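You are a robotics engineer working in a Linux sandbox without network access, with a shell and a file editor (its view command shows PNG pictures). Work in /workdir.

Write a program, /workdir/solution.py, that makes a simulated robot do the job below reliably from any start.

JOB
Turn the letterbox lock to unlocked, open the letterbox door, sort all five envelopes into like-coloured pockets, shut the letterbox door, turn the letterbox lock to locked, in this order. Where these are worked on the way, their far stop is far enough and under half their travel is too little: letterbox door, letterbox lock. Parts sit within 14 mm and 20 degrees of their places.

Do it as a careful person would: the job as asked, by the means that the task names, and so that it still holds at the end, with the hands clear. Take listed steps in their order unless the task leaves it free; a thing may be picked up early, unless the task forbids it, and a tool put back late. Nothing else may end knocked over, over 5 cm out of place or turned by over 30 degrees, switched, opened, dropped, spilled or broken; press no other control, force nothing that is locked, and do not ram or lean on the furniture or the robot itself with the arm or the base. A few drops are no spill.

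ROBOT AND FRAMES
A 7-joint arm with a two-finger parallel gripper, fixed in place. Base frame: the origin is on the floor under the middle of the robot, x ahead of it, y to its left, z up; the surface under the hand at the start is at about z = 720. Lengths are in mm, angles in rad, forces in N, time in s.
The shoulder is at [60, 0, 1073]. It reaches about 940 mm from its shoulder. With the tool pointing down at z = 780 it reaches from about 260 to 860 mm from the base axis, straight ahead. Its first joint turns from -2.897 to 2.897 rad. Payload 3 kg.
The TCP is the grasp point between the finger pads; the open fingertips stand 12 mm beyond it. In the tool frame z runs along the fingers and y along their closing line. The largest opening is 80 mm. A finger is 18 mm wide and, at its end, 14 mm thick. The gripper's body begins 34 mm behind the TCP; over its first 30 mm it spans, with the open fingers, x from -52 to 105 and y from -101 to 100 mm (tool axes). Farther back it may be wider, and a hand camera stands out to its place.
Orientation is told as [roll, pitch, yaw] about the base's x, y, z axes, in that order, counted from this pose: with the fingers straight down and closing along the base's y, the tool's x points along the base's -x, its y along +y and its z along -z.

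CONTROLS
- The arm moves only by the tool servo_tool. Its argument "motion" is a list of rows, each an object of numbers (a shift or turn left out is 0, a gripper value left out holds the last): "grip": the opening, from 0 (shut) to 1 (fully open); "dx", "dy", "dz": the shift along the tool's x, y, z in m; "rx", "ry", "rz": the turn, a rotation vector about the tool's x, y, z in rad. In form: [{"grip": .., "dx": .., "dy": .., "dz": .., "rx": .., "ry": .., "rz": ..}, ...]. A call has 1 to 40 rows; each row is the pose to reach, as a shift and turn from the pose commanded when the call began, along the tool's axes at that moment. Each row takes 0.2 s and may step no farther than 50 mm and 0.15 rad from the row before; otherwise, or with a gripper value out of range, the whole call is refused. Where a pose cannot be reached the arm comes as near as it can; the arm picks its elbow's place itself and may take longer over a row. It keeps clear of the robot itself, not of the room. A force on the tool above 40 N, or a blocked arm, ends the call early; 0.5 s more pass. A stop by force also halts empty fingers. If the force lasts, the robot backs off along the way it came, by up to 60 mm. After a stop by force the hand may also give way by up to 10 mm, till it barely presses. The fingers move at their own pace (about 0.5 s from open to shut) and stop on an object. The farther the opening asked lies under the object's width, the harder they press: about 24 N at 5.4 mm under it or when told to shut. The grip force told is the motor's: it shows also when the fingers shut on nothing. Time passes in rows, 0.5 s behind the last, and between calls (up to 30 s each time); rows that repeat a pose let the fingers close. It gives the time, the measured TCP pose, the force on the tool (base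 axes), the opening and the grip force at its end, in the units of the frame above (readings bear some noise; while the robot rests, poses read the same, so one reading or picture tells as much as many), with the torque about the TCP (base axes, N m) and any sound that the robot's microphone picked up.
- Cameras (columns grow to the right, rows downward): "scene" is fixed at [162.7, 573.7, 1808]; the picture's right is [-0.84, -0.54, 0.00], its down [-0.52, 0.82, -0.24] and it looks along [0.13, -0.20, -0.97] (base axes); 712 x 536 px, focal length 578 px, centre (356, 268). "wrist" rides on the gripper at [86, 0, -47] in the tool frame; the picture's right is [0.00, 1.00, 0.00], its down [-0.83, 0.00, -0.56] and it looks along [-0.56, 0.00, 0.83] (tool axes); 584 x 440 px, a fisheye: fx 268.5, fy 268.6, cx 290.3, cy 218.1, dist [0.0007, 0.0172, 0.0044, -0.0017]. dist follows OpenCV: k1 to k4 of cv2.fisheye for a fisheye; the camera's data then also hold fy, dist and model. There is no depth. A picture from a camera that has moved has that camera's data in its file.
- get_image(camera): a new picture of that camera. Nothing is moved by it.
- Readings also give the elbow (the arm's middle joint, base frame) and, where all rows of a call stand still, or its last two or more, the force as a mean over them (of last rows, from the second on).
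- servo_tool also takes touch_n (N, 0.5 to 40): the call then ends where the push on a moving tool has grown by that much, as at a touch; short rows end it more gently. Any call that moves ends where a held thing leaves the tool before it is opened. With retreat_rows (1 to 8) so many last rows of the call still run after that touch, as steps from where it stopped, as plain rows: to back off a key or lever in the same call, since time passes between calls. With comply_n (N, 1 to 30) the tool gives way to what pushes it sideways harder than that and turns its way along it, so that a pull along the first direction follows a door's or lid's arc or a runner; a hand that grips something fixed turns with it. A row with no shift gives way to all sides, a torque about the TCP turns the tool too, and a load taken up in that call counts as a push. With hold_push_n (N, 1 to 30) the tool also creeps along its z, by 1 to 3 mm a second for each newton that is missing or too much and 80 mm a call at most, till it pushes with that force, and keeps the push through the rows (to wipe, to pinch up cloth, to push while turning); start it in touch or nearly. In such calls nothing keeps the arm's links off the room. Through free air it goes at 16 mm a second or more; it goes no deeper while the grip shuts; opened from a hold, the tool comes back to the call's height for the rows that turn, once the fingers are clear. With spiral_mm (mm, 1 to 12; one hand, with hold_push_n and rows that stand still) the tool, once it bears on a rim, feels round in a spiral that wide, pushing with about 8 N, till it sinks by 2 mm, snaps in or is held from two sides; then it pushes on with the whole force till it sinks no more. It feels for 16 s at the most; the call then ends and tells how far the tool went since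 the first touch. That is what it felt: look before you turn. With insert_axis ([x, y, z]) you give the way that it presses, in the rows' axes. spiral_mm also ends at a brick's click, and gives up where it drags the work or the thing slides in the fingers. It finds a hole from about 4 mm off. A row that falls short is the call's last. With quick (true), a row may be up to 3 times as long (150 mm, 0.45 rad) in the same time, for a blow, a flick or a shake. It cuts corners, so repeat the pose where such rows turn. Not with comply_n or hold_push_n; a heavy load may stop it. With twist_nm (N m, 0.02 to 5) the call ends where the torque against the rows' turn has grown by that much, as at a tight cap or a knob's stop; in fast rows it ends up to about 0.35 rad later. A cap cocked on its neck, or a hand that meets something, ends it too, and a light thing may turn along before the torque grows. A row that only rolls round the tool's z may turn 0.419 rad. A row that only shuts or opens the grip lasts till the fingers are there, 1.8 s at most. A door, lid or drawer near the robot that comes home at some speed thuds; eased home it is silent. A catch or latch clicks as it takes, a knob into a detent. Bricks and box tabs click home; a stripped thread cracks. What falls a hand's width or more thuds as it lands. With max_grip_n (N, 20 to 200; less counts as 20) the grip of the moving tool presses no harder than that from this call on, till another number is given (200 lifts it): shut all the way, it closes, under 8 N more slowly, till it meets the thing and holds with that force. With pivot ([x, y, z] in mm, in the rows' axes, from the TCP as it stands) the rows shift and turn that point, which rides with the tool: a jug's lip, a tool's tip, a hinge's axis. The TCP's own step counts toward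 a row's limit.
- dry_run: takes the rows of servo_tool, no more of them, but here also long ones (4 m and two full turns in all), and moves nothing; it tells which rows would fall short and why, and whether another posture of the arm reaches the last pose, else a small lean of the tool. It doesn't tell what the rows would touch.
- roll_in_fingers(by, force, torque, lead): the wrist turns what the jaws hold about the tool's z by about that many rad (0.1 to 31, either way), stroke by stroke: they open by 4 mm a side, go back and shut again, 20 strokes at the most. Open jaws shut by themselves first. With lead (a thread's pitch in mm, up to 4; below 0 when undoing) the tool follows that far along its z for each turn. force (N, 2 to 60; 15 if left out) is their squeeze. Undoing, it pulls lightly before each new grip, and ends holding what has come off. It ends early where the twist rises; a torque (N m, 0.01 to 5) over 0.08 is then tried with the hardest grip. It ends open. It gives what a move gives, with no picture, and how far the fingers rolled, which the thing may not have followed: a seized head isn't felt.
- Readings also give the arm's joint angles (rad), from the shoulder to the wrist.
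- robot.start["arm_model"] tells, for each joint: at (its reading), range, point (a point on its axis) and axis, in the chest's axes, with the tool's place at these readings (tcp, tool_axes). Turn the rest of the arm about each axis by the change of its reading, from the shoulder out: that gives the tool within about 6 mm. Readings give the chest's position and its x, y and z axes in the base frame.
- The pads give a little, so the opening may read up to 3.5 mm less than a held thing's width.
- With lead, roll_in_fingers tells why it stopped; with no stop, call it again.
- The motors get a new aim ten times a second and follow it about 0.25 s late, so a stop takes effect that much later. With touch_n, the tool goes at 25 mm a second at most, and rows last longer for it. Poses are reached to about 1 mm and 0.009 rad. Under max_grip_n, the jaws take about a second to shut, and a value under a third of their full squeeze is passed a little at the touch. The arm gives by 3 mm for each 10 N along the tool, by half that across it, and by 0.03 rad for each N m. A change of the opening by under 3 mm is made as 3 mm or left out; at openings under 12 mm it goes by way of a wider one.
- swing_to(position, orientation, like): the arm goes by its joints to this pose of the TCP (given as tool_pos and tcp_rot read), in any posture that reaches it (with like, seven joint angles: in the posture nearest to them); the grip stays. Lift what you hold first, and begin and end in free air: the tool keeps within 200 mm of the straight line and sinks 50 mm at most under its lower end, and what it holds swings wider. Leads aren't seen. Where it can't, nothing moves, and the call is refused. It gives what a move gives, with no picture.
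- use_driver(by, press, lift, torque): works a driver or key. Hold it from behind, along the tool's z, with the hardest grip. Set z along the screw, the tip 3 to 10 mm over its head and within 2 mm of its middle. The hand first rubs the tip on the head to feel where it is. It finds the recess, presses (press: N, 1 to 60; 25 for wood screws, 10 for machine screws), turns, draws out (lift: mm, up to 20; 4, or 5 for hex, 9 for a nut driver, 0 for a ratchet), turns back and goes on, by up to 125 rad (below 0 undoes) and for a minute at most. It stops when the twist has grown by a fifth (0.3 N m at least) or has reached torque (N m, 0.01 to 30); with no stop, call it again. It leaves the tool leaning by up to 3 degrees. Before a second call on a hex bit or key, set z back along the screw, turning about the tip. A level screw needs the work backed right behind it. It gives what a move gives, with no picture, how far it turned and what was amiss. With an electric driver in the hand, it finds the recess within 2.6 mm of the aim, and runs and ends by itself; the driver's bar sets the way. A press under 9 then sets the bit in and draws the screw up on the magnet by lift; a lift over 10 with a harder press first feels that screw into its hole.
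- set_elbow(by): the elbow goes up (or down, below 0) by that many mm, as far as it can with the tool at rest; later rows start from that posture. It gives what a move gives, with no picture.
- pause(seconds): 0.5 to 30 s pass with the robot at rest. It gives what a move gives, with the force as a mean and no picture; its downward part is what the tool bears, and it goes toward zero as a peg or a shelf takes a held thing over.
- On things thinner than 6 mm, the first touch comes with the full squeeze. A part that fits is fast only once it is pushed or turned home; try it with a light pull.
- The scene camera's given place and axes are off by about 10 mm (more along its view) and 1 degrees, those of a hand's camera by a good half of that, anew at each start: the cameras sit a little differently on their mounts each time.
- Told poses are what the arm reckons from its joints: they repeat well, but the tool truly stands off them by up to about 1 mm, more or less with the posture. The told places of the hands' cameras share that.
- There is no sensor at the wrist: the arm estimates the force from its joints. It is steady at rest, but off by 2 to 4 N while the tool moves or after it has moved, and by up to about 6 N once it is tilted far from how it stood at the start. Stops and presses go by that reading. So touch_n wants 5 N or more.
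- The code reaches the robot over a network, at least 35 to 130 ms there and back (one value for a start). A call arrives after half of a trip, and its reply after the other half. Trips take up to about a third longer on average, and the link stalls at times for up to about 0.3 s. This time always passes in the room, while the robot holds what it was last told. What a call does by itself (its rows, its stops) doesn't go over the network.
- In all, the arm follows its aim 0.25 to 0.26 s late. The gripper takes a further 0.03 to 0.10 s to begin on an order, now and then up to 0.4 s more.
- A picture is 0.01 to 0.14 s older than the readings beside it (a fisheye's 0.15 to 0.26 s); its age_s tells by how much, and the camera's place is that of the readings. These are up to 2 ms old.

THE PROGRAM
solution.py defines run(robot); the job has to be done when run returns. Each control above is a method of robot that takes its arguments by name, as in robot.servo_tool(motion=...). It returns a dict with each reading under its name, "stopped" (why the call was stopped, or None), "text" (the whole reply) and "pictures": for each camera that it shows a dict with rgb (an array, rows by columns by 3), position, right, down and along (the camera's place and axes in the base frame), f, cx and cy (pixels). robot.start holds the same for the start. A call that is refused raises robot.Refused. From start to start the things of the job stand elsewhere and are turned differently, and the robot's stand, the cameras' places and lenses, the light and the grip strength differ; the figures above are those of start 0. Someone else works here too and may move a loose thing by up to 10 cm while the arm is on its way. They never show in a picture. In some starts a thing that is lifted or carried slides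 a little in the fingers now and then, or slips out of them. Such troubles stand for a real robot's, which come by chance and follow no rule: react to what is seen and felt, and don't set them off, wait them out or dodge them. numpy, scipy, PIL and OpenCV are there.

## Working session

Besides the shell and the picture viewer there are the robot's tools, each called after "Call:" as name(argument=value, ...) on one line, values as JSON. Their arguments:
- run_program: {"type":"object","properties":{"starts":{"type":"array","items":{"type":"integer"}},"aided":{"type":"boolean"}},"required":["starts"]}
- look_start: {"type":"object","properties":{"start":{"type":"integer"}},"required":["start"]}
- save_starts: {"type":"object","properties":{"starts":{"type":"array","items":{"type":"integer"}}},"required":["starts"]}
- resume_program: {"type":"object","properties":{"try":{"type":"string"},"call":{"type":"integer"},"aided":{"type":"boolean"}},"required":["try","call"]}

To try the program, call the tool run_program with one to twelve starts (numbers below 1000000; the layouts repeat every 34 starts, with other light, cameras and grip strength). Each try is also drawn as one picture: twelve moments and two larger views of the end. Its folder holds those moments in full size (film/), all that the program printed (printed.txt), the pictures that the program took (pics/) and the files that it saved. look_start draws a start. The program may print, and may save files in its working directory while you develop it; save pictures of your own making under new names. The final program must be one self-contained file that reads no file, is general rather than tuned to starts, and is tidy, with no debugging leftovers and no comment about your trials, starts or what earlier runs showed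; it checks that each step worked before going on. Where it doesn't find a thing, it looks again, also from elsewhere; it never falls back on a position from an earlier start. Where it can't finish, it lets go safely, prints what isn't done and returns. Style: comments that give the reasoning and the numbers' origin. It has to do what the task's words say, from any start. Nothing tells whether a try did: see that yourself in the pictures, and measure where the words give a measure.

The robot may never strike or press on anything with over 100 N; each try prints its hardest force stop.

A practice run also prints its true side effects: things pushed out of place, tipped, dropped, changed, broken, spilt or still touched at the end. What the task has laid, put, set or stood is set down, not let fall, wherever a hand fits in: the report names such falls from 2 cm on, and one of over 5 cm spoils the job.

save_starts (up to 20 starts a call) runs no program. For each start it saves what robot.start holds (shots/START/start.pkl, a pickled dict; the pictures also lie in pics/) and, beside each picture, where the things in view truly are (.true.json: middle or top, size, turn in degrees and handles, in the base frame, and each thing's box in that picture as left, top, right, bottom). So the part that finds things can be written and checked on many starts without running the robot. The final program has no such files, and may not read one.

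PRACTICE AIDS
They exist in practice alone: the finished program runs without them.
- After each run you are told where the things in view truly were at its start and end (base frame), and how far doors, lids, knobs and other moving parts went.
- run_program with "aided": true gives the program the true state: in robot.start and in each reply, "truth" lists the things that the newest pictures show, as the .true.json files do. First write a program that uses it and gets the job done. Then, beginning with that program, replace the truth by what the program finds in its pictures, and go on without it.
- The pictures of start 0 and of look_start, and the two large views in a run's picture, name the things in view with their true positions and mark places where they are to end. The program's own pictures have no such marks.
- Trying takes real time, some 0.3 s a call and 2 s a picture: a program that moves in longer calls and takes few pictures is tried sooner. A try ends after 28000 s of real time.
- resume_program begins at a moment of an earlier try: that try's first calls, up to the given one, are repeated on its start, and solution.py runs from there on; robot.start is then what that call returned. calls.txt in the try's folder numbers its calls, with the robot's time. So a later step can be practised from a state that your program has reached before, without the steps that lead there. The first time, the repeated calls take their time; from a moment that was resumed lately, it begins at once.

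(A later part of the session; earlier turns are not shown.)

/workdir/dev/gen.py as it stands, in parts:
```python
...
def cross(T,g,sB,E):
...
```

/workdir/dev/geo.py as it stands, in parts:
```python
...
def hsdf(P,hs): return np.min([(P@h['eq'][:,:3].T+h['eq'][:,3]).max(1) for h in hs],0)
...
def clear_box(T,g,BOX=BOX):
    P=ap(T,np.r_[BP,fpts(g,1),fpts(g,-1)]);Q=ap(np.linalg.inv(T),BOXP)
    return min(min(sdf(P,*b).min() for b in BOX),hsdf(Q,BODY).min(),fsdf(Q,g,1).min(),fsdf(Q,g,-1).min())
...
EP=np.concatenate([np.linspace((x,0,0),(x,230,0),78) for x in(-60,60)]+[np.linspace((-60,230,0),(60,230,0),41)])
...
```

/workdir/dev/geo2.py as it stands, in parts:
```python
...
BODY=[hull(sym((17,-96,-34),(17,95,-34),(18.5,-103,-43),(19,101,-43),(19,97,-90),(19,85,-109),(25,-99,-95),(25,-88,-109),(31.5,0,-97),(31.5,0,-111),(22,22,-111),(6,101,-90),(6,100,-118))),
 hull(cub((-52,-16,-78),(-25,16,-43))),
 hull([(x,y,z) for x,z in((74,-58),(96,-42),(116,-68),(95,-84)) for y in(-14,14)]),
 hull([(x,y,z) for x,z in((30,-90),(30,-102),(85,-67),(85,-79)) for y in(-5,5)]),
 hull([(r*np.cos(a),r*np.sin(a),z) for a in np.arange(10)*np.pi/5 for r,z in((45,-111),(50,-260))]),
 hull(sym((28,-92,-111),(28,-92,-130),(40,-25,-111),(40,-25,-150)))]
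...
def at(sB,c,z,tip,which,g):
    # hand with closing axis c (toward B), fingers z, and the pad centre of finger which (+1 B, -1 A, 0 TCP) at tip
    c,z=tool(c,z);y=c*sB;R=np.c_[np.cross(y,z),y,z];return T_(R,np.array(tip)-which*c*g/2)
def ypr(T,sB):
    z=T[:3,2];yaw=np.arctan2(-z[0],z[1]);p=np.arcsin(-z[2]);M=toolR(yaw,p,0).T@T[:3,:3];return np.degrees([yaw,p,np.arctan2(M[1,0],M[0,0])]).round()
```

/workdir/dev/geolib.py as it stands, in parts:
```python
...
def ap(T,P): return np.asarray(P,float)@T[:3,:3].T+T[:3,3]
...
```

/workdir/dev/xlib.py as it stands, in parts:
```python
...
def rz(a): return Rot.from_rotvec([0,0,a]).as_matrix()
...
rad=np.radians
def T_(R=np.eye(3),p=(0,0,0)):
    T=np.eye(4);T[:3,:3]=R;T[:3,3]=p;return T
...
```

View /workdir/start0/pics/000_scene.png

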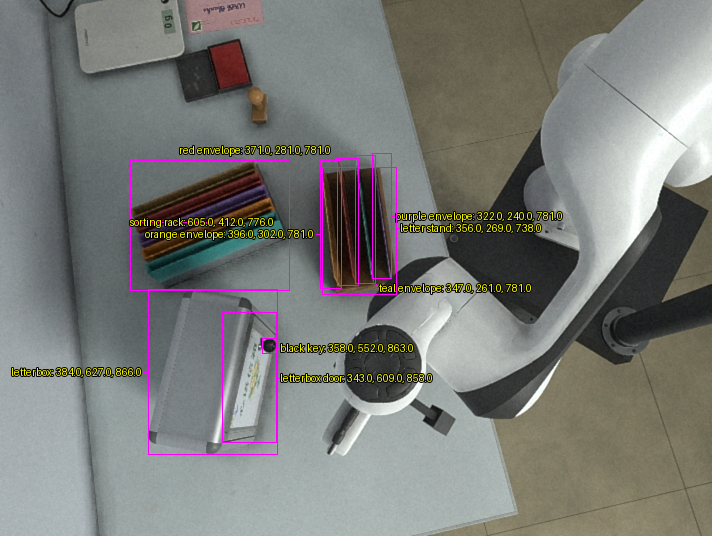

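```bash
cd /workdir && cat dev/geo.py dev/geo2.py dev/gen.py dev/g3.py dev/s8.py dev/vis.py dev/layouts.py dev/mont.py; ls runs/007_start32 runs/007_start32/* runs/013_start32 | head -80
```

```text
exec(open('/workdir/dev/vis.py').read())
from scipy.spatial import ConvexHull
import itertools
def hull(P):
    P=np.array(P,float);h=ConvexHull(P);eq=np.unique(h.equations.round(6),axis=0)
    E={}
    for s,e in zip(h.simplices,h.equations):
        for a,b in itertools.combinations(sorted(s),2): E.setdefault((a,b),[]).append(e)
    ed=[k for k,v in E.items() if np.abs(v[0]-v[1]).max()>1e-4]
    return dict(P=P,eq=eq,ed=ed)
def edge_pts(h,step):
    return np.concatenate([np.linspace(h['P'][a],h['P'][b],int(np.linalg.norm(h['P'][a]-h['P'][b])/step)+2) for a,b in h['ed']])
def cub(lo,hi): return [p for p in itertools.product(*zip(lo,hi))]
def ring(x,y0,y1,z): return [(i*x,j,z) for i in(-1,1) for j in(y0,y1)]
BODY=[hull(ring(17,-96,95,-34)+ring(21,-101,100,-42)+ring(31,-100,100,-100)+ring(28,-100,100,-120)),
 hull(cub((-52,-16,-78),(-25,16,-43))),
 hull([(x,y,z) for x,z in((74,-58),(96,-42),(116,-68),(95,-84)) for y in(-14,14)]),
 hull([(x,y,z) for x,z in((30,-90),(30,-102),(85,-67),(85,-79)) for y in(-5,5)]),
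 hull([(r*np.cos(a),r*np.sin(a),z) for a in np.arange(10)*np.pi/5 for r,z in((46,-108),(52,-260))])]
FING=hull(ring(9,0,14,12)+ring(9,0,14,-6)+ring(10.5,0,26,-23)+ring(10.5,0,26,-36))
BP=np.concatenate([edge_pts(h,9) for h in BODY]);FP=edge_pts(FING,4)
H=np.array([-86,-44.7,0])
def about(p,R): return T_(R,np.array(p)-R@np.array(p,float))
def boxparts(ang=110):
    I=np.eye(4);D=about(H,rz(-rad(ang)));o=[]
    for s in(-1,1):
        o+=[(I,sorted((s*92,s*108)),(-50,-35),(0,292)),(I,sorted((s*104,s*108)),(-50,50),(0,292)),(I,sorted((s*92,s*108)),(35,50),(0,292))]
    o+=[(I,(-108,108),(-50,-35),(0,15)),(I,(-108,108),(-50,-35),(277,292)),(I,(-108,108),(47,60),(0,292)),(I,(-108,108),(-50,50),(288,292)),(I,(-108,108),(35,50),(0,15)),(I,(-108,108),(-50,50),(0,4)),(I,(-999,999),(-999,999),(-50,0))]
    o+=[(D,(-92.5,92.5),(-50,-39),(14,278)),(D,(-80,80),(-45,-22),(245,275)),(D,(49,69),(-45,-20),(90,153))]
    return [(np.linalg.inv(T@T_(p=np.mean([x,y,z],1))),np.diff([x,y,z],axis=1)[:,0]/2) for T,x,y,z in o]
BOX=boxparts()
def sdf(P,Ti,h):
    d=np.abs(ap(Ti,P))-h;return np.linalg.norm(np.maximum(d,0),axis=-1)+np.minimum(d.max(-1),0)
BOXP=np.concatenate([np.linspace((x,y,15),(x,y,277),45) for x,y in((92,-35),(92,-50),(104,-48),(-79,-42))]+[np.linspace((-92,y,z),(92,y,z),30) for y in(-35,-50) for z in(15,277)])
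def fpts(g,s): return (FP+[0,g/2,0])*[1,s,1]
def hsdf(P,hs): return np.min([(P@h['eq'][:,:3].T+h['eq'][:,3]).max(1) for h in hs],0)
def fsdf(P,g,s): return hsdf(P*[1,s,1]-[0,g/2,0],[FING])
def clear_box(T,g,BOX=BOX):
    P=ap(T,np.r_[BP,fpts(g,1),fpts(g,-1)]);Q=ap(np.linalg.inv(T),BOXP)
    return min(min(sdf(P,*b).min() for b in BOX),hsdf(Q,BODY).min(),fsdf(Q,g,1).min(),fsdf(Q,g,-1).min())
def envT(al,x0=8,psi=0):
    # origin: foot middle; x across, y along the length, z = front normal ; al>0 tipped forward
    a=rad(al);u=np.array([0,-np.sin(a),np.cos(a)]);y=-33 if al<=8 else -34.5+11*np.tan(a)
    return T_(rz(psi)@np.c_[[1,0,0],u,np.cross([1,0,0],u)],[x0,y,4])
EP=np.concatenate([np.linspace((x,0,0),(x,230,0),78) for x in(-60,60)]+[np.linspace((-60,230,0),(60,230,0),41)])
def signed_env(P):
    # distance of a convex body's points to the sheet, negative by how far it pokes through the outline
    d=np.c_[np.abs(P[:,0])-60,np.abs(P[:,1]-115)-115];out=d.max(1)
    return np.where(out<0,P[:,2],np.hypot(np.maximum(d,0).sum(1),P[:,2]))
def draw(T,g,E,name=None,BOX=BOX):
    ims=[]
    for V in(np.array([[1,0,0],[0,0,-1.]]),np.array([[1,0,0],[0,-1,0.]]),np.array([[0,1,0],[0,0,-1.]])):
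        im=np.full((400,400,3),255,np.uint8);o=np.array([180,380]) if V[0,0] and V[1,2] else (np.array([180,70]) if V[0,0] else np.array([330,380]))
        def ln(a,b,c): cv2.line(im,tuple((V@a+o).astype(int)),tuple((V@b+o).astype(int)),c,1,cv2.LINE_AA)
        for Ti,h in BOX:
            if h[0]>500: continue
            hh=hull(cub(-h,h));P=ap(np.linalg.inv(Ti),hh['P'])
            for a,b in hh['ed']: ln(P[a],P[b],(190,190,190))
        for h in BODY:
            P=ap(T,h['P'])
            for a,b in h['ed']: ln(P[a],P[b],(200,80,0))
        for s,c in((1,(0,0,255)),(-1,(0,160,0))):
            P=ap(T,(FING['P']+[0,g/2,0])*[1,s,1])
            for a,b in FING['ed']: ln(P[a],P[b],c)
        P=ap(E,[(-60,0,0),(60,0,0),(60,230,0),(-60,230,0)])
        for i in range(4): ln(P[i],P[i-1],(0,130,200))
        ims.append(im)
    return np.vstack(ims)
exec(open('/workdir/dev/gen.py').read())
sym=lambda *P:[(i*x,y,z) for x,y,z in P for i in(-1,1)]
BODY=[hull(sym((17,-96,-34),(17,95,-34),(18.5,-103,-43),(19,101,-43),(19,97,-90),(19,85,-109),(25,-99,-95),(25,-88,-109),(31.5,0,-97),(31.5,0,-111),(22,22,-111),(6,101,-90),(6,100,-118))),
 hull(cub((-52,-16,-78),(-25,16,-43))),
 hull([(x,y,z) for x,z in((74,-58),(96,-42),(116,-68),(95,-84)) for y in(-14,14)]),
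 hull([(x,y,z) for x,z in((30,-90),(30,-102),(85,-67),(85,-79)) for y in(-5,5)]),
 hull([(r*np.cos(a),r*np.sin(a),z) for a in np.arange(10)*np.pi/5 for r,z in((45,-111),(50,-260))]),
 hull(sym((28,-92,-111),(28,-92,-130),(40,-25,-111),(40,-25,-150)))]
BP=np.concatenate([edge_pts(h,8) for h in BODY])
def envF(al,xr):
    # foot at the lip; past 10 deg the lip's edge levers it back
    a=rad(al);y=max(-33,-34.5+11*np.tan(a));u=np.array([0,-np.sin(a),np.cos(a)])
    return T_(np.c_[[1,0,0],u,np.cross([1,0,0],u)],[xr-60,y,4])
BPD=np.concatenate([edge_pts(h,3) for h in BODY[:4]]);FPD=np.concatenate([edge_pts(h,1.5) for h in FPARTS])
EPD=np.concatenate([np.linspace((x,0,0),(x,230,0),154) for x in(-60,60)]+[np.linspace((-60,230,0),(60,230,0),81)])
def touch(T,g,sB,E):
    M=np.linalg.inv(E)@T;Q=ap(np.linalg.inv(M),EPD);o={}
    for n,P,d in(('body',BPD,hsdf(Q,BODY)),('A',(FPD+[0,g/2,0])*[1,-sB,1],fsdf(Q,g,-sB)),('B',(FPD+[0,g/2,0])*[1,sB,1],fsdf(Q,g,sB))):
        P=ap(M,P);e=np.hypot(np.hypot(np.maximum(np.abs(P[:,0])-60,0),np.maximum(np.abs(P[:,1]-115)-115,0)),P[:,2])
        o[n]=(e.min(),P[e.argmin(),:2]) if e.min()<d.min() else (d.min(),EPD[d.argmin(),:2])
    return o
def rest(T,g,sB,xr,al):
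    # let it lean forward from al till it meets the hand
    for _ in range(200):
        o=touch(T,g,sB,envF(al,xr));n=min(o,key=lambda k:o[k][0])
        o2=touch(T,g,sB,envF(al+.3,xr));f=[k for k in o if o2[k][0]<0.7 and o2[k][0]<o[k][0]]
        if f: return al,f[0],o[f[0]][1].round(),{k:round(v[0],1) for k,v in o.items()}
        al+=0.3 if o[n][0]<3 else min(3,o[n][0]/5)
        if al>70: break
    return al,'FALLS',None,None
def tool(c,z): c=unit(c);z=unit(np.array(z,float)-c*(c@z));return c,z
def at(sB,c,z,tip,which,g):
    # hand with closing axis c (toward B), fingers z, and the pad centre of finger which (+1 B, -1 A, 0 TCP) at tip
    c,z=tool(c,z);y=c*sB;R=np.c_[np.cross(y,z),y,z];return T_(R,np.array(tip)-which*c*g/2)
def ypr(T,sB):
    z=T[:3,2];yaw=np.arctan2(-z[0],z[1]);p=np.arcsin(-z[2]);M=toolR(yaw,p,0).T@T[:3,:3];return np.degrees([yaw,p,np.arctan2(M[1,0],M[0,0])]).round()
src=open('/workdir/dev/s3.py').read().split("if __name__")[0];exec(src)
W=[]
def add(tag,T,g=80,step=5):
    W.append((tag,T.round(4).tolist(),g,step));print(tag,round(clear_box(T,g),1))
def write(plan=True,pics=False):
    body='W='+repr(W)+f'''
def run(robot):
    x=X(robot);B=T_(rz(rad(-118)),[711,258,720]);x.box=lambda:B
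    x.thing=lambda n:{{'sorting rack':T_(rz(rad(162)),[697,-77,720]),'letter stand':T_(rz(rad(-66)),[419,-88,720])}}[n];x.truth['letter stand']=1
    x.show=lambda tag='':0
    def st(tag):
        e=x.truth['brown envelope'];b=x.truth.get('letterbox',dict(centre=0,yaw=0));print(tag,'env',((np.array(e['centre'])-B[:3,3])@B[:3,:3]).round(1),e['yaw'],e['tilt'],e['foot_top_z'],'box',b['centre'],b['yaw'],'op',x.last['opening'],'t',x.last['time_s'])
    Ts=[B@np.array(w[1]) for w in W]
    if {plan}: reach(x,Ts,world(x,112),world(x,box=False))
    for (tag,_,g,step),T in zip(W,Ts):
        x.go(T,step=step,turn=step*0.008,tag=tag,grip=g)
        if {pics}: x.pic()
        st(tag)
    x.pic();x.pic('scene');st('end')
'''
    open('/workdir/solution.py','w').write(''.join(open(f'/workdir/dev/{n}.py').read() for n in('xlib','kin','xplan'))+body)
def hook(v,E):
    z=E[:3,:3].T@toolR(*v[:3])[:,2];return np.degrees(np.arctan2(-z[0],-z[2]))
def depth(v,sB,E):
    T,g=pose(v,sB,E);q=ap(np.linalg.inv(T)@E,np.linspace((60,0,0),(60,230,0),461));d=fsdf(q,g,sB);c=q[d.argmin()];return c
FPARTS=[hull(ring(9,0,15,11)+ring(9,0,15,-7.5)),hull(ring(9,8.5,17,-7)+ring(9,18.5,27,-24)),hull(ring(11,11,26.5,-24)+ring(11,11,26.5,-36))]
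FP=np.concatenate([edge_pts(h,4) for h in FPARTS])
def fsdf(P,g,s): return hsdf(P*[1,s,1]-[0,g/2,0],FPARTS)
def cross(T,g,sB,E):
    # finger B in the envelope's frame: (least x where it crosses the sheet, least x of the pad, gap of the pad behind the sheet where it overhangs)
    M=np.linalg.inv(E)@T;xs=[]
    for h in FPARTS:
        P=ap(M,(h['P']+[0,g/2,0])*[1,sB,1])
        for a,b in h['ed']:
            if P[a,2]*P[b,2]<0: xs.append(P[a,0]+(P[b,0]-P[a,0])*P[a,2]/(P[a,2]-P[b,2]))
    P=ap(M,(FPARTS[0]['P']+[0,g/2,0])*[1,sB,1]);k=4+P[4:,0].argmin() 
    return min(xs) if xs else 999,P[:,0].min(),P[k]
def barb(yaw,pitch,roll,s,E,g=80,sB=-1,behind=2.5,ov=0):
    # the pad's leading rear corner lies 'behind' the sheet and 'ov' inside its edge
    R=toolR(rad(yaw),rad(pitch),rad(roll));T=T_(R);k=cross(T,g,sB,E)[2]
    T[:3,3]+=E[:3,:3]@(np.array([60-ov,s,-behind])-k);return T
def report(T,g,sB,E):
    Ei=np.linalg.inv(E)@T;Q=ap(np.linalg.inv(Ei),EP)
    ce=min(signed_env(ap(Ei,BP)).min(),hsdf(Q,BODY).min());cA=min(signed_env(ap(Ei,fpts(g,-sB))).min(),fsdf(Q,g,-sB).min())
    c=cross(T,g,sB,E);return np.array([clear_box(T,g),ce,cA,c[0]-60,60-c[1]])
exec(open('/workdir/dev/geo2.py').read())
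sB=-1;XR=45
def side(yaw,pitch,roll,s,xr,dep,gap=0):
    # pad block beside the edge, its tip's leading corner dep behind the sheet
    E=envF(-20,xr);T=T_(toolR(*rad(np.array([yaw,pitch,roll]))));P=ap(np.linalg.inv(E)@T,(FPARTS[0]['P']+[0,40,0])*[1,sB,1]);k=P[P[:4,0].argmin()]
    T[:3,3]+=E[:3,:3]@(np.array([60,s,-dep])-k);c=cross(T,80,sB,E)[0]
    if dep>0: T[0,3]+=60-c
    T[0,3]+=gap;return T
def seat(v,al,ov=None,xr=XR,behind=2.5):
    E=envF(al,xr);T=barb(*v,E,80,sB,behind,0);r=report(T,80,sB,E)
    return T_(p=(-(r[3] if ov is None else ov),0,0))@T
def key(v,al): return T_(toolR(*rad(v[:3])),ap(envF(al,XR),[60-v[3],v[4],v[5]])),float(np.clip(v[6],0,80))
K=[]
A=side(-25,42,-100,125,68,7,3)
K+=[('pre',T_(p=(-8,0,0))@A@T_(p=(0,0,-130)),80,20,None),('near',T_(p=(-6,0,0))@A@T_(p=(0,0,-16)),80,10,(-20,68)),('out',A@T_(p=(0,0,-12)),80,4,(-20,68)),('beside',A,80,4,(-20,68))]
K+=[('push',side(-24,44,-95,125,62,8),80,4,(-20,62)),('push',side(-22,48,-84,125,54,9),80,4,(-20,54)),('push',side(-20,51,-72,125,47,10),80,4,(-20,47))]
K+=[('deep',seat((-20,51,-72,133),-20,-1.5,47,3.5),80,4,(-20,47)),('seat',seat((-13,50,-68,133),-20,None,XR,3.5),80,3,(-20,45))]
for al,v in((-15,(-12,45,-67,135)),(-10,(-13,40,-68,137)),(-5,(-15,36,-68,140))): K.append((f'pull{al}',seat(v,al),80,4,(al,XR)))
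AL,V=pickle.load(open('s8.pkl','rb'))
for a,v in zip(AL,V): K.append((f'lean{a}',*key(v,a),5,(a,XR)))
T=K[-1][1];K+=[('shut',T,0,5,None),('lift',T@T_(p=(0,0,0))@T_(),0,5,None)]
K[-1]=('lift',T_(p=envF(32,XR)[:3,1]*60)@T,0,10,None);K.append(('away',T_(p=(0,-90,40))@K[-1][1],0,20,None))
if __name__=='__main__':
  for i,(n,T,g,st,e) in enumerate(K):
    cb=min(clear_box(interp(K[i-1][1],T,t),g) for t in np.linspace(0,1,9)) if i else 99
    print(n,ypr(T,sB),T[:3,3].round(1),round(g),'path',round(cb,1),report(T,g,sB,envF(*e)).round(1) if e else '')
    W.append((n,T.round(4).tolist(),g,st))
  write(True,True)
exec(open('/workdir/dev/geo2.py').read())
sB=-1;XR=45
PAD=edge_pts(FPARTS[0],3)
def key(v,al): return T_(toolR(*rad(v[:3])),ap(envF(al,XR),[60-v[3],v[4],v[5]])),float(np.clip(v[6],0,80))
def unkey(T,g,al): p=ap(np.linalg.inv(envF(al,XR)),T[:3,3]);return np.r_[ypr(T,sB),60-p[0],p[1],p[2],g]
def ev(v,al):
    T,g=key(v,al);E=envF(al,XR);M=np.linalg.inv(E)@T;Q=ap(np.linalg.inv(M),EPD)
    body=min(signed_env(ap(M,BP)).min(),hsdf(Q,BODY).min());PA=ap(M,fpts(g,-sB));A=min(signed_env(PA).min(),fsdf(Q,g,-sB).min())
    q=Q*[1,sB,1]-[0,g/2,0];shank=hsdf(q,FPARTS[1:]).min();P=ap(M,(PAD+[0,g/2,0])*[1,sB,1])
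    pad=min(hsdf(q,FPARTS[:1]).min(),signed_env(P*[1,1,-1]).min())
    ovB=np.minimum(60-P[:,0],230-P[:,1]).max();a=ap(M,[0,-sB*g/2,6]);ovA=min(60-a[0],230-a[1])
    return np.array([clear_box(T,g),body,A,shank,pad,ovB,ovA])
W_=np.array([1,1.5,1,1.5,.6,1,.5])
def cost(v,al,ref):
    cb,body,A,shank,pad,ovB,ovA=ev(v,al);f=min(body,A,shank);p=lambda x:max(0,x)
    return 3*p(min(4+al*.6,12)-cb)+6*p(-f)+2*p(f-0.5)+4*p(1.5-pad)+1.0*p(min(4+al*.5,14)-ovB)+p(15-ovA)+2*p(min(35+al*.4,38)-v[1])+p(v[6]-80)+0.01*np.sum(((v-ref)*W_)**2)
AL=[1,5,9,13,17,22,27,32]
E=envF(32,XR);w,u,n=E[:3,:3].T
V=[unkey(barb(-17,35,-68,143,envF(1,XR),80,-1,2.5,4.4),80,1),unkey(at(sB,-n,-u-w,ap(E,[44,212,3]),0,0),8,32)]
V=[V[0]+(V[1]-V[0])*(a-1)/31 for a in AL]
for sweep in range(4):
    for i in range(1,len(AL)-1):
        ref=(V[i-1]+V[i+1])/2
        best=None
        for st in (V[i],V[i-1]) if sweep<2 else (V[i],):
            r=minimize(cost,st,args=(AL[i],ref),method='Nelder-Mead',options=dict(maxfev=450,initial_simplex=np.r_[[st],st+np.diag([5,3,5,3,8,3,-8])]))
            if best is None or r.fun<best.fun: best=r
        V[i]=best.x
for a,v in zip(AL,V): print(a,v.round(),key(v,a)[0][:3,3].round(),ev(v,a).round(1))
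pickle.dump((AL,V),open('s8.pkl','wb'))
cv2.imwrite('m1.png',cv2.resize(np.hstack([draw(*key(v,a),envF(a,XR)) for a,v in zip(AL,V)][1::2]),None,fx=1,fy=1))
exec(open('/workdir/dev/xlib.py').read())
from scipy.optimize import least_squares
from mont import mont
np.set_printoptions(precision=2,suppress=True,linewidth=200)
L=lambda f:pickle.load(open(f,'rb'))
def camT(p,cal=None):
    C=T_(np.c_[p['right'],p['down'],p['along']],p['position'])
    return C if cal is None else C@T_(Rot.from_rotvec(cal[3:6]).as_matrix(),cal[:3])
def proj(p,P,cal=None):
    C=camT(p,cal);v=(P-C[:3,3])@C[:3,:3]
    if 'dist' not in p: return np.stack([p['f']*v[...,0]/v[...,2]+p['cx'],p['f']*v[...,1]/v[...,2]+p['cy']],-1)
    r=np.hypot(v[...,0],v[...,1])+1e-9;t=np.arctan2(r,v[...,2]);k=p['dist'];t2=t*t
    s=t*(1+t2*(k[0]+t2*(k[1]+t2*(k[2]+t2*k[3]))))/r
    return np.stack([p['f']*v[...,0]*s+p['cx'],p['fy']*v[...,1]*s+p['cy']],-1)
def ray(p,uv,cal=None):
    uv=np.asarray(uv,float);x=(uv[...,0]-p['cx'])/p['f'];y=(uv[...,1]-p['cy'])/p.get('fy',p['f']);C=camT(p,cal)
    if 'dist' not in p: v=np.stack([x,y,np.ones_like(x)],-1)
    else:
        r=np.hypot(x,y)+1e-12;t=r.copy();k=p['dist']
        for _ in range(8): t2=t*t;t=r/(1+t2*(k[0]+t2*(k[1]+t2*(k[2]+t2*k[3]))))
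        v=np.stack([x/r*np.sin(t),y/r*np.sin(t),np.cos(t)],-1)
    v=v/np.linalg.norm(v,axis=-1,keepdims=True);return C[:3,3],v@C[:3,:3].T
def ap(T,P): return np.asarray(P,float)@T[:3,:3].T+T[:3,3]
def rect(p,F,ur,vr,res,cal=None):
    # plane z=0 of F ; image row 0 = v max
    u=np.arange(ur[0],ur[1],res);v=np.arange(vr[1],vr[0],-res);U,V=np.meshgrid(u,v)
    uv=proj(p,ap(F,np.stack([U,V,0*U],-1)),cal).astype(np.float32)
    return cv2.remap(p['rgb'][...,::-1],uv[...,0],uv[...,1],cv2.INTER_CUBIC)
def grid(im,ur,vr,res,step=10,gain=1):
    im=np.clip(im.astype(float)*gain,0,255).astype(np.uint8);o=im.copy()
    for u in range(int(np.ceil(ur[0]/step))*step,int(ur[1]),step):
        c=int(round((u-ur[0])/res));cv2.line(o,(c,0),(c,9999),(0,255,255) if u%(5*step)==0 else (255,255,0),1)
        if u%(2*step)==0: cv2.putText(im,str(u),(c-8,im.shape[0]-3),0,0.35,(0,0,255),1);cv2.putText(o,str(u),(c-8,im.shape[0]-3),0,0.35,(0,0,255),1)
    for v in range(int(np.ceil(vr[0]/step))*step,int(vr[1]),step):
        r=int(round((vr[1]-v)/res));cv2.line(o,(0,r),(9999,r),(0,255,255) if v%(5*step)==0 else (255,255,0),1)
        if v%(2*step)==0: cv2.putText(im,str(v),(0,r+4),0,0.35,(0,0,255),1);cv2.putText(o,str(v),(0,r+4),0,0.35,(0,0,255),1)
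    return cv2.addWeighted(im,0.75,o,0.25,0)
def rg(p,F,ur,vr,res,cal=None,gain=1,step=10): return grid(rect(p,F,ur,vr,res,cal),ur,vr,res,step,gain)
XZ=lambda y:T_(np.c_[[1,0,0],[0,0,1],[0,-1,0]],[0,y,0])
YZ=lambda x:T_(np.c_[[0,1,0],[0,0,1],[1,0,0]],[x,0,0])
XY=lambda z:T_(p=[0,0,z])
import json,os,numpy as np
def load(s):
    T={}
    for c in('wrist','scene'):
        for t in json.load(open(f'/workdir/shots/{s}/pics/000_{c}.true.json'))['things']: T[t['name']]=t
    return T
def poses(s):
    T=load(s);o={}
    if 'letterbox' in T: o['box']=(*T['letterbox']['centre'][:2],np.radians(T['letterbox']['yaw']))
    else:
        d=T['letterbox door'];pv=np.array(d['pivot'][:2]);h=np.array(d['handles'][0][:2])
        a=np.arctan2(*(h-pv)[::-1])-np.arctan2(-62.6+44.7,145)
        R=np.array([[np.cos(a),-np.sin(a)],[np.sin(a),np.cos(a)]])
        o['box']=(*(pv-R@[-86,-44.7]),a)
    o['rack']=(*T['sorting rack']['centre'][:2],np.radians(T['sorting rack']['yaw']))
    E=np.array([T[c+' envelope']['centre'][:2] for c in('purple','teal','red','orange')]);a=np.radians(T['red envelope']['yaw'])
    o['env']=E
    o['stand']=(*(E.mean(0)-4*np.array([-np.sin(a),np.cos(a)])),a)
    return o
if __name__=='__main__':
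    import cv2
    from mont import mont
    ims=[]
    for s in range(34):
        o=poses(s);im=np.full((400,330,3),255,np.uint8)
        P=lambda p:(int(30+p[0]/3),int(290-p[1]/3))
        def rect(c,sx,sy,col,off=(0,0)):
            R=np.array([[np.cos(c[2]),-np.sin(c[2])],[np.sin(c[2]),np.cos(c[2])]])
            cv2.polylines(im,[np.array([P(c[:2]+R@(np.array([i*sx/2,j*sy/2])+off)) for i,j in((1,1),(1,-1),(-1,-1),(-1,1))])],1,col,1,cv2.LINE_AA)
        rect(o['box'],215,100,(0,0,0));rect(o['rack'],256,172,(200,0,0));rect(o['stand'],236,116,(0,0,200));rect(o['box'],200,250,(0,200,0),(59,-62-34-125))
        cv2.circle(im,P((60,0)),30,(0,0,0),1);cv2.putText(im,str(s),(5,390),0,1,(0,0,0),2)
        ims.append(im);print(s,{k:np.round([v[0],v[1],np.degrees(v[2])]).astype(int).tolist() for k,v in o.items() if k!='env'})
    mont(ims,'/workdir/dev/m1.png',9,0.66)
import sys,cv2,numpy as np
def mont(files,out,cols=3,scale=1.0,labels=None):
    ims=[cv2.imread(f) if isinstance(f,str) else f for f in files]
    h=max(i.shape[0] for i in ims); w=max(i.shape[1] for i in ims)
    rows=(len(ims)+cols-1)//cols
    M=np.zeros((rows*h,cols*w,3),np.uint8)
    for k,i in enumerate(ims):
        i=i.copy()
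        lab=labels[k] if labels else (files[k][-34:] if isinstance(files[k],str) else str(k))
        cv2.putText(i,str(lab),(4,16),0,0.55,(0,255,255),1,cv2.LINE_AA)
        M[k//cols*h:k//cols*h+i.shape[0],k%cols*w:k%cols*w+i.shape[1]]=i
    if scale!=1: M=cv2.resize(M,None,fx=scale,fy=scale,interpolation=cv2.INTER_AREA if scale<1 else cv2.INTER_CUBIC)
    cv2.imwrite(out,M)
if __name__=='__main__':
    mont(sys.argv[4:],sys.argv[1],int(sys.argv[2]),float(sys.argv[3]))
runs/007_start32/calls.txt
runs/007_start32/film.png
runs/007_start32/printed.txt
runs/007_start32/solution.py
runs/007_start32/x_00_wrist.pkl
runs/007_start32/x_00_wrist.png
runs/007_start32/x_01_scene.pkl
runs/007_start32/x_01_scene.png
runs/007_start32/x_02_wrist.pkl
runs/007_start32/x_02_wrist.png
runs/007_start32/x_03_wrist.pkl
runs/007_start32/x_03_wrist.png
runs/007_start32/x_04_wrist.pkl
runs/007_start32/x_04_wrist.png
runs/007_start32/x_05_scene.pkl
runs/007_start32/x_05_scene.png

runs/007_start32:
calls.txt
film
film.png
pics
printed.txt
solution.py
x_00_wrist.pkl
x_00_wrist.png
x_01_scene.pkl
x_01_scene.png
x_02_wrist.pkl
x_02_wrist.png
x_03_wrist.pkl
x_03_wrist.png
x_04_wrist.pkl
x_04_wrist.png
x_05_scene.pkl
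x_05_scene.png

runs/007_start32/film:
00_0s.png
01_5s.png
02_11s.png
03_21s.png
04_27s.png
05_33s.png
06_40s.png
07_45s.png
08_48s.png
09_59s.png
10_60s.png
11_60s.png

runs/007_start32/pics:
041_wrist.json
041_wrist.png
050_scene.json
050_scene.png
054_wrist.json
054_wrist.png
057_wrist.json
057_wrist.png
062_wrist.json
062_wrist.png
063_scene.json
063_scene.png

runs/013_start32:
calls.txt
film
film.png
pics
printed.txt
solution.py
x_00_wrist.pkl
x_00_wrist.png
x_01_wrist.pkl
x_01_wrist.png
x_02_wrist.pkl
x_02_wrist.png
x_03_wrist.pkl
x_03_wrist.png
```

```bash
cd /workdir/dev && python mont.py m1.png 3 1.0 ../runs/007_start32/x_00_wrist.png ../runs/007_start32/x_02_wrist.png ../runs/007_start32/x_03_wrist.png ../runs/007_start32/x_04_wrist.png ../runs/007_start32/x_01_scene.png ../runs/007_start32/x_05_scene.png; cat ../shots/0/pics/000_scene.true.json | head -150 | tr -d ' \n' | head -c 4000
```

```text
{"time_s":0.0,"things":[{"name":"letterboxdoor","centre":[343.0,609.0,858.0],"handles":[[349.0,548.0,863.0]],"moves":"turns","axis":[0.0,0.0,-1.0],"pivot":[310.0,689.0,738.0],"now":0.0,"shut_open":[0.0,112.0],"box":[222,312,276,442]},{"name":"sortingrack","centre":[605.0,412.0,776.0],"size":[256.0,172.0,112.0],"yaw":56.0,"tilt":0,"foot_top_z":[720.0,832.0],"box":[130,160,289,290]},{"name":"redenvelope","centre":[371.0,281.0,781.0],"size":[220.0,110.0,2.0],"yaw":-50.0,"tilt":85,"foot_top_z":[726.0,836.0],"box":[337,158,358,285]},{"name":"purpleenvelope","centre":[322.0,240.0,781.0],"size":[220.0,110.0,2.0],"yaw":-50.0,"tilt":85,"foot_top_z":[726.0,836.0],"box":[372,153,391,278]},{"name":"orangeenvelope","centre":[396.0,302.0,781.0],"size":[220.0,110.0,2.0],"yaw":-50.0,"tilt":85,"foot_top_z":[726.0,836.0],"box":[320,160,341,288]},{"name":"tealenvelope","centre":[347.0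,261.0,781.0],"size":[220.0,110.0,2.0],"yaw":-50.0,"tilt":85,"foot_top_z":[726.0,836.0],"box":[355,155,375,283]},{"name":"blackkey","centre":[358.0,552.0,863.0],"size":[40.0,23.0,6.0],"yaw":23.0,"tilt":2,"foot_top_z":[859.0,866.0],"box":[262,338,276,353]},{"name":"letterbox","centre":[384.0,627.0,866.0],"size":[215.0,100.0,292.0],"yaw":-67.0,"tilt":0,"foot_top_z":[720.0,1012.0],"box":[148,289,277,454]},{"name":"letterstand","centre":[356.0,269.0,738.0],"size":[236.0,116.0,36.0],"yaw":-50.0,"tilt":0,"foot_top_z":[720.0,756.0],"box":[322,167,396,294]}]}
```

View /workdir/dev/m1.png

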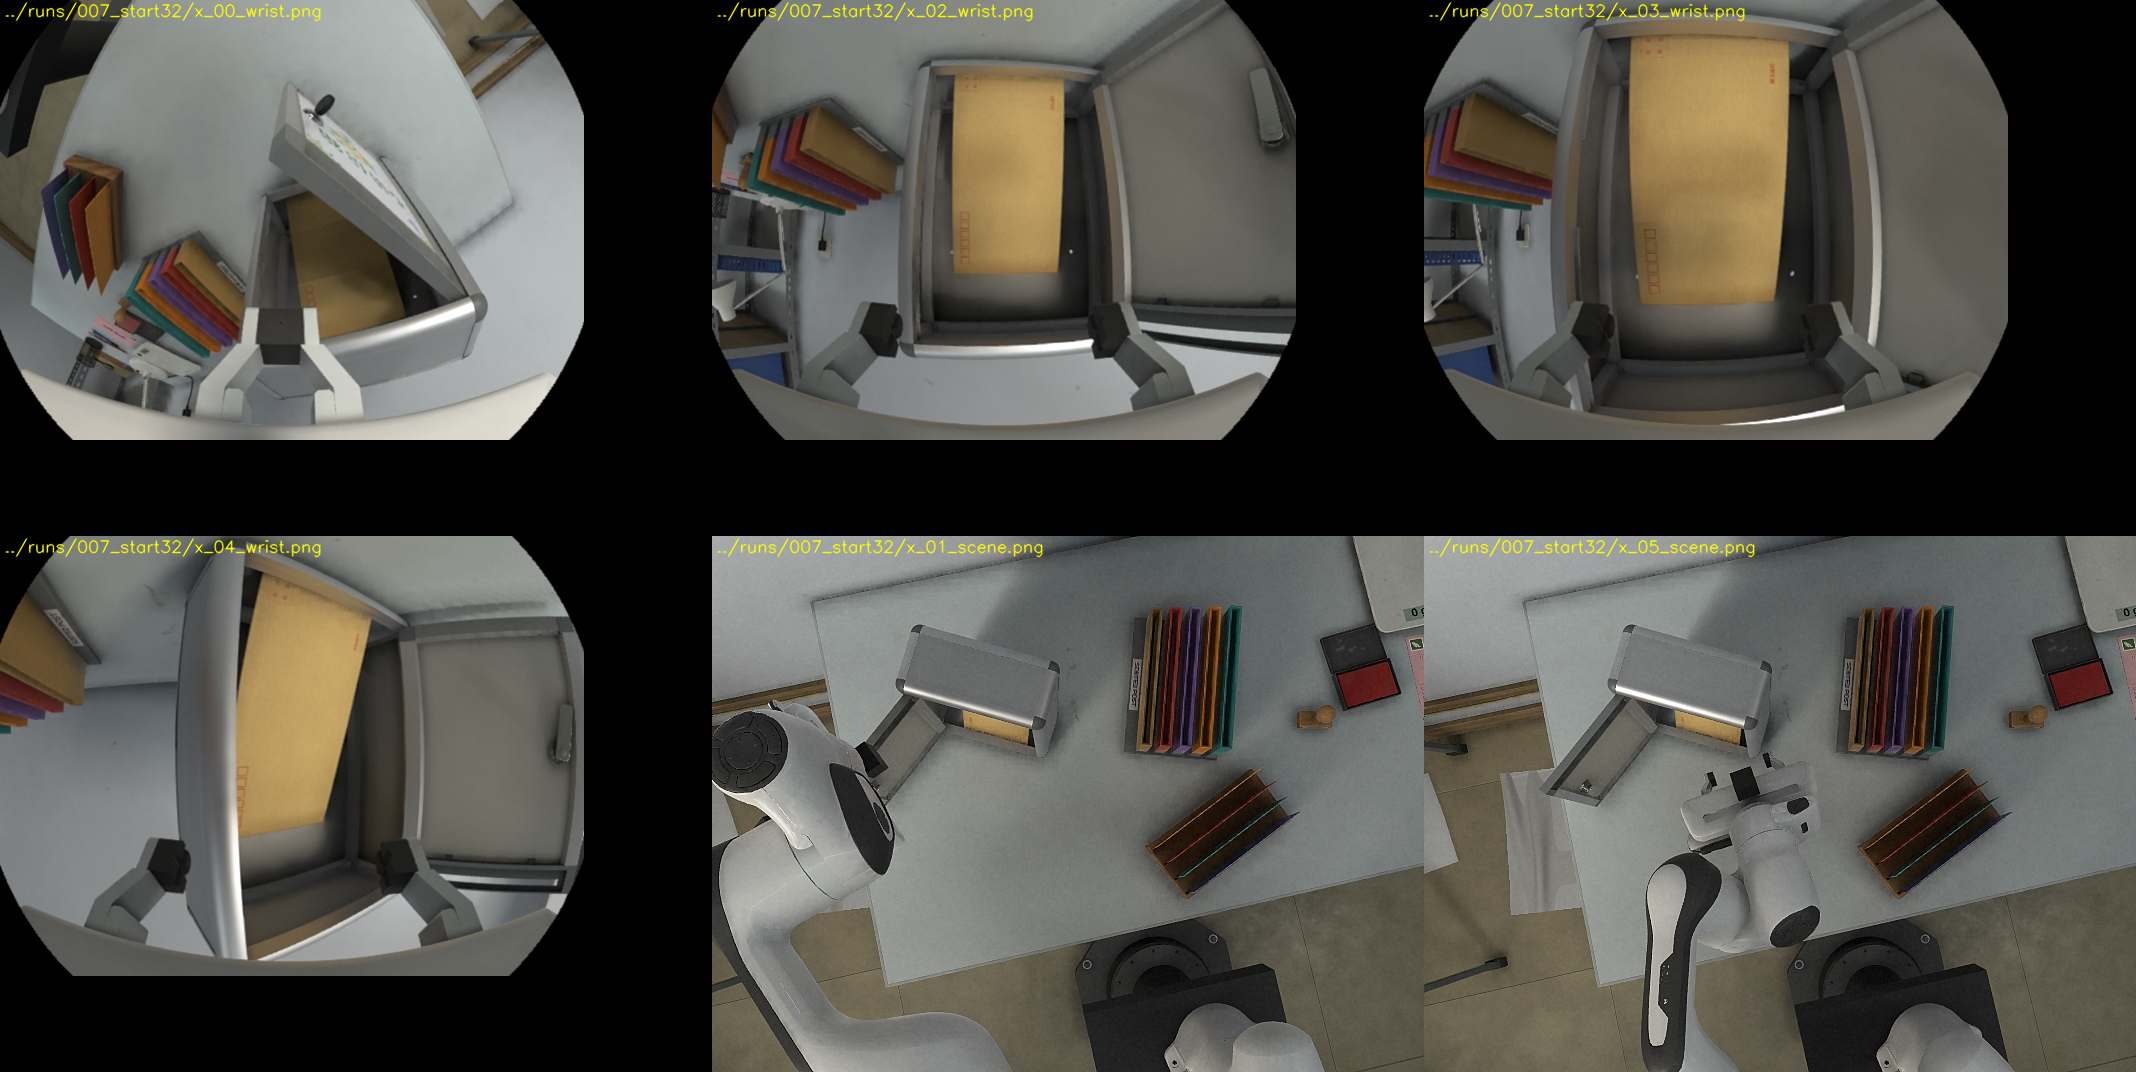

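```bash
cd /workdir/dev && cat s3.py && cat > s9.py <<'EOF'
exec(open('/workdir/dev/geo2.py').read())
def envS(psi,al,xR,yR=None):
    # right foot corner at (xR,yR); psi: left foot corner swung back; al: tipped forward
    a=rad(al);u=np.array([0,-np.sin(a),np.cos(a)]);R=rz(-rad(psi))@np.c_[[1,0,0],u,np.cross([1,0,0],u)]
    if yR is None: yR=max(-34.5,-35+11*np.tan(a)*np.cos(rad(psi)))
    return T_(R,np.array([xR,yR,4])-R@[60,0,0])
def state2(psi,xTL,yTL=-36):
    al=np.degrees(np.arcsin((120*np.sin(rad(psi))+3)/(230*np.cos(rad(psi)))))
    for _ in range(30):
        c=ap(envS(psi,al,0),[-60,230,0]);al+=(c[1]-yTL)/4
    return al,xTL-c[0]
if __name__=='__main__':
  for psi in(20,25,30,33):
    for xTL in(-103,-85):
        al,xR=state2(psi,xTL);E=envS(psi,al,xR);w,u,n=E[:3,:3].T
        print('psi',psi,'al',round(al,1),'xR',round(xR),'TR',ap(E,[60,230,0]).round(),'LF',ap(E,[-60,0,0]).round())
        for sB in(1,-1):
            best=[]
            for th in range(-30,121,10):
                for s in(120,150,180,200,215,222):
                    z=-(np.cos(rad(th))*w+np.sin(rad(th))*u)
                    T=at(sB,-n,z,ap(E,[52,s,0]),0,0)
                    Q=ap(np.linalg.inv(T)@E,EP)
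                    best.append((min(clear_box(T,20),hsdf(Q,BODY).min()+5),th,s,ypr(T,sB)))
            best.sort(key=lambda t:-t[0]);print('   ',sB,[(round(b[0],1),*b[1:]) for b in best[:2]])
EOF
python s9.py
```

```text
exec(open('/workdir/dev/geo.py').read())
from scipy.optimize import minimize
import sys
def envY(psi,xr,yr=-33,al=None):
    p=rad(psi);w=np.array([np.cos(p),-np.sin(p),0]);b=np.array([np.sin(p),np.cos(p),0]);R=np.array([xr,yr,4.]);Lf=R-120*w
    s=(46-Lf[1])/b[1]/230 if al is None else -np.sin(rad(al))
    u=b*s+np.array([0,0,np.sqrt(1-s*s)]);return T_(np.c_[w,u,np.cross(w,u)],R-60*w)
def toolR(yaw,pitch,roll): return rz(yaw)@rx(-pitch)@np.c_[[0,0,-1],[-1,0,0],[0,1,0]]@rz(roll)
LINE=np.linspace((60,0,0),(60,230,0),154)
def pose(v,sB,E):
    R=toolR(*v[:3]);g=np.clip(v[5],0,80);tip=ap(E,[60+14,v[3],-v[4]]);T=T_(R,tip-R@[0,sB*(g/2+7),12]);line=ap(E,LINE)
    for i in range(5):
        d=fsdf(ap(np.linalg.inv(T),line),g,sB).min();T[:3,3]-=E[:3,0]*np.clip(d,-10,10)
    return T,g
def ev(v,sB,E):
    T,g=pose(v,sB,E);Ei=np.linalg.inv(E)@T;Q=ap(np.linalg.inv(Ei),EP)
    ce=min(signed_env(ap(Ei,BP)).min(),hsdf(Q,BODY).min());cA=min(signed_env(ap(Ei,fpts(g,-sB))).min(),fsdf(Q,g,-sB).min())
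    P=ap(Ei,fpts(g,sB));ov=np.minimum(60-P[:,0],-P[:,2]*2).max()
    T2=T_(p=E[:3,0]*3)@T
    return min(clear_box(T,g),clear_box(T2,g)),ce,cA,ov
def cost(v,sB,E,c=5):
    cb,ce,cA,ov=ev(v,sB,E)
    return -min(ov,12)+2*max(0,c-cb)+2*max(0,c-ce)+2*max(0,3-cA)+100*max(0,rad(25)-v[1])+max(0,v[5]-80)+max(0,30-v[5])+max(0,80-v[3])*.3+max(0,v[3]-215)-0.1*min(cb,12)
if __name__=='__main__':
  rng=np.random.default_rng(0);ims=[]
  for psi,xr in eval(sys.argv[1]):
    E=envY(psi,xr);res=[]
    for sB in(1,-1):
        c=[np.array([rng.uniform(-.3,.9),rng.uniform(.4,1),rng.uniform(-3.14,3.14),rng.uniform(80,200),rng.uniform(5,20),80]) for _ in range(400)]
        c.sort(key=lambda v:cost(v,sB,E))
        for v in c[:4]:
            sc=np.array([.1,.1,.2,15,3,-8])
            r=minimize(cost,v,args=(sB,E),method='Nelder-Mead',options=dict(maxfev=500,initial_simplex=np.r_[[v],v+np.diag(sc)]));res.append((r.fun,sB,r.x))
    res.sort(key=lambda t:t[0])
    for f,sB,v in res[:4]: print(psi,xr,sB,round(f,1),np.degrees(v[:3]).round(),v[3:].round(),np.round(ev(v,sB,E),1),flush=True)
    f,sB,v=res[0];ims.append(draw(*pose(v,sB,E),E))
  cv2.imwrite(sys.argv[2],np.hstack(ims))
psi 20 al 11.8 xR 26 TR [ 10. -77. 229.] LF [-87.   8.   4.]
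    1 [(np.float64(-1.8), 60, 150, array([ 50.,  58., 157.])), (np.float64(-4.1), 60, 120, array([ 50.,  58., 157.]))]
    -1 [(np.float64(-6.1), 70, 120, array([ 41.,  67., -31.])), (np.float64(-13.0), 60, 120, array([ 50.,  58., -23.]))]
psi 20 al 11.8 xR 44 TR [ 28. -77. 229.] LF [-69.   8.   4.]
    1 [(np.float64(-6.1), 70, 120, array([ 41.,  67., 149.])), (np.float64(-6.1), 70, 150, array([ 41.,  67., 149.]))]
    -1 [(np.float64(-14.4), 70, 150, array([ 41.,  67., -31.])), (np.float64(-14.6), 70, 120, array([ 41.,  67., -31.]))]
psi 25 al 15.1 xR 31 TR [  6. -87. 226.] LF [-78.  18.   4.]
    1 [(np.float64(-5.0), 60, 150, array([ 41.,  57., 152.])), (np.float64(-6.1), 70, 120, array([ 29.,  65., 142.]))]
    -1 [(np.float64(-6.1), 70, 120, array([ 29.,  65., -38.])), (np.float64(-11.4), 60, 150, array([ 41.,  57., -28.]))]
psi 25 al 15.1 xR 49 TR [ 24. -87. 226.] LF [-60.  18.   4.]
    1 [(np.float64(-6.4), 70, 150, array([ 29.,  65., 142.])), (np.float64(-7.8), 70, 120, array([ 29.,  65., 142.]))]
    -1 [(np.float64(-11.5), 70, 120, array([ 29.,  65., -38.])), (np.float64(-12.4), 70, 150, array([ 29.,  65., -38.]))]
psi 30 al 18.8 xR 38 TR [  1. -96. 222.] LF [-66.  28.   4.]
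    1 [(np.float64(-3.0), 60, 150, array([ 31.,  55., 146.])), (np.float64(-6.1), 70, 120, array([ 18.,  63., 135.]))]
    -1 [(np.float64(-6.1), 70, 120, array([ 18.,  63., -45.])), (np.float64(-6.1), 70, 150, array([ 18.,  63., -45.]))]
psi 30 al 18.8 xR 56 TR [ 19. -96. 222.] LF [-48.  28.   4.]
    1 [(np.float64(-4.8), 100, 120, array([-59.,  69.,  63.])), (np.float64(-7.3), 70, 150, array([ 18.,  63., 135.]))]
    -1 [(np.float64(-2.5), 100, 120, array([ -59.,   69., -117.])), (np.float64(-9.8), 70, 150, array([ 18.,  63., -45.]))]
psi 33 al 21.3 xR 43 TR [  -2. -101.  218.] LF [-58.  34.   4.]
    1 [(np.float64(-0.5), 50, 180, array([ 34.,  46., 149.])), (np.float64(-1.2), 40, 200, array([ 40.,  37., 153.]))]
    -1 [(np.float64(-2.7), 20, 222, array([ 49.,  19., -22.])), (np.float64(-3.6), 50, 180, array([ 34.,  46., -31.]))]
psi 33 al 21.3 xR 61 TR [  16. -101.  218.] LF [-40.  34.   4.]
    1 [(np.float64(-4.8), 100, 120, array([-59.,  67.,  66.])), (np.float64(-6.9), 70, 150, array([ 12.,  61., 131.]))]
    -1 [(np.float64(-1.9), 100, 120, array([ -59.,   67., -114.])), (np.float64(-7.6), 80, 222, array([ -7.,  67., -66.]))]
```

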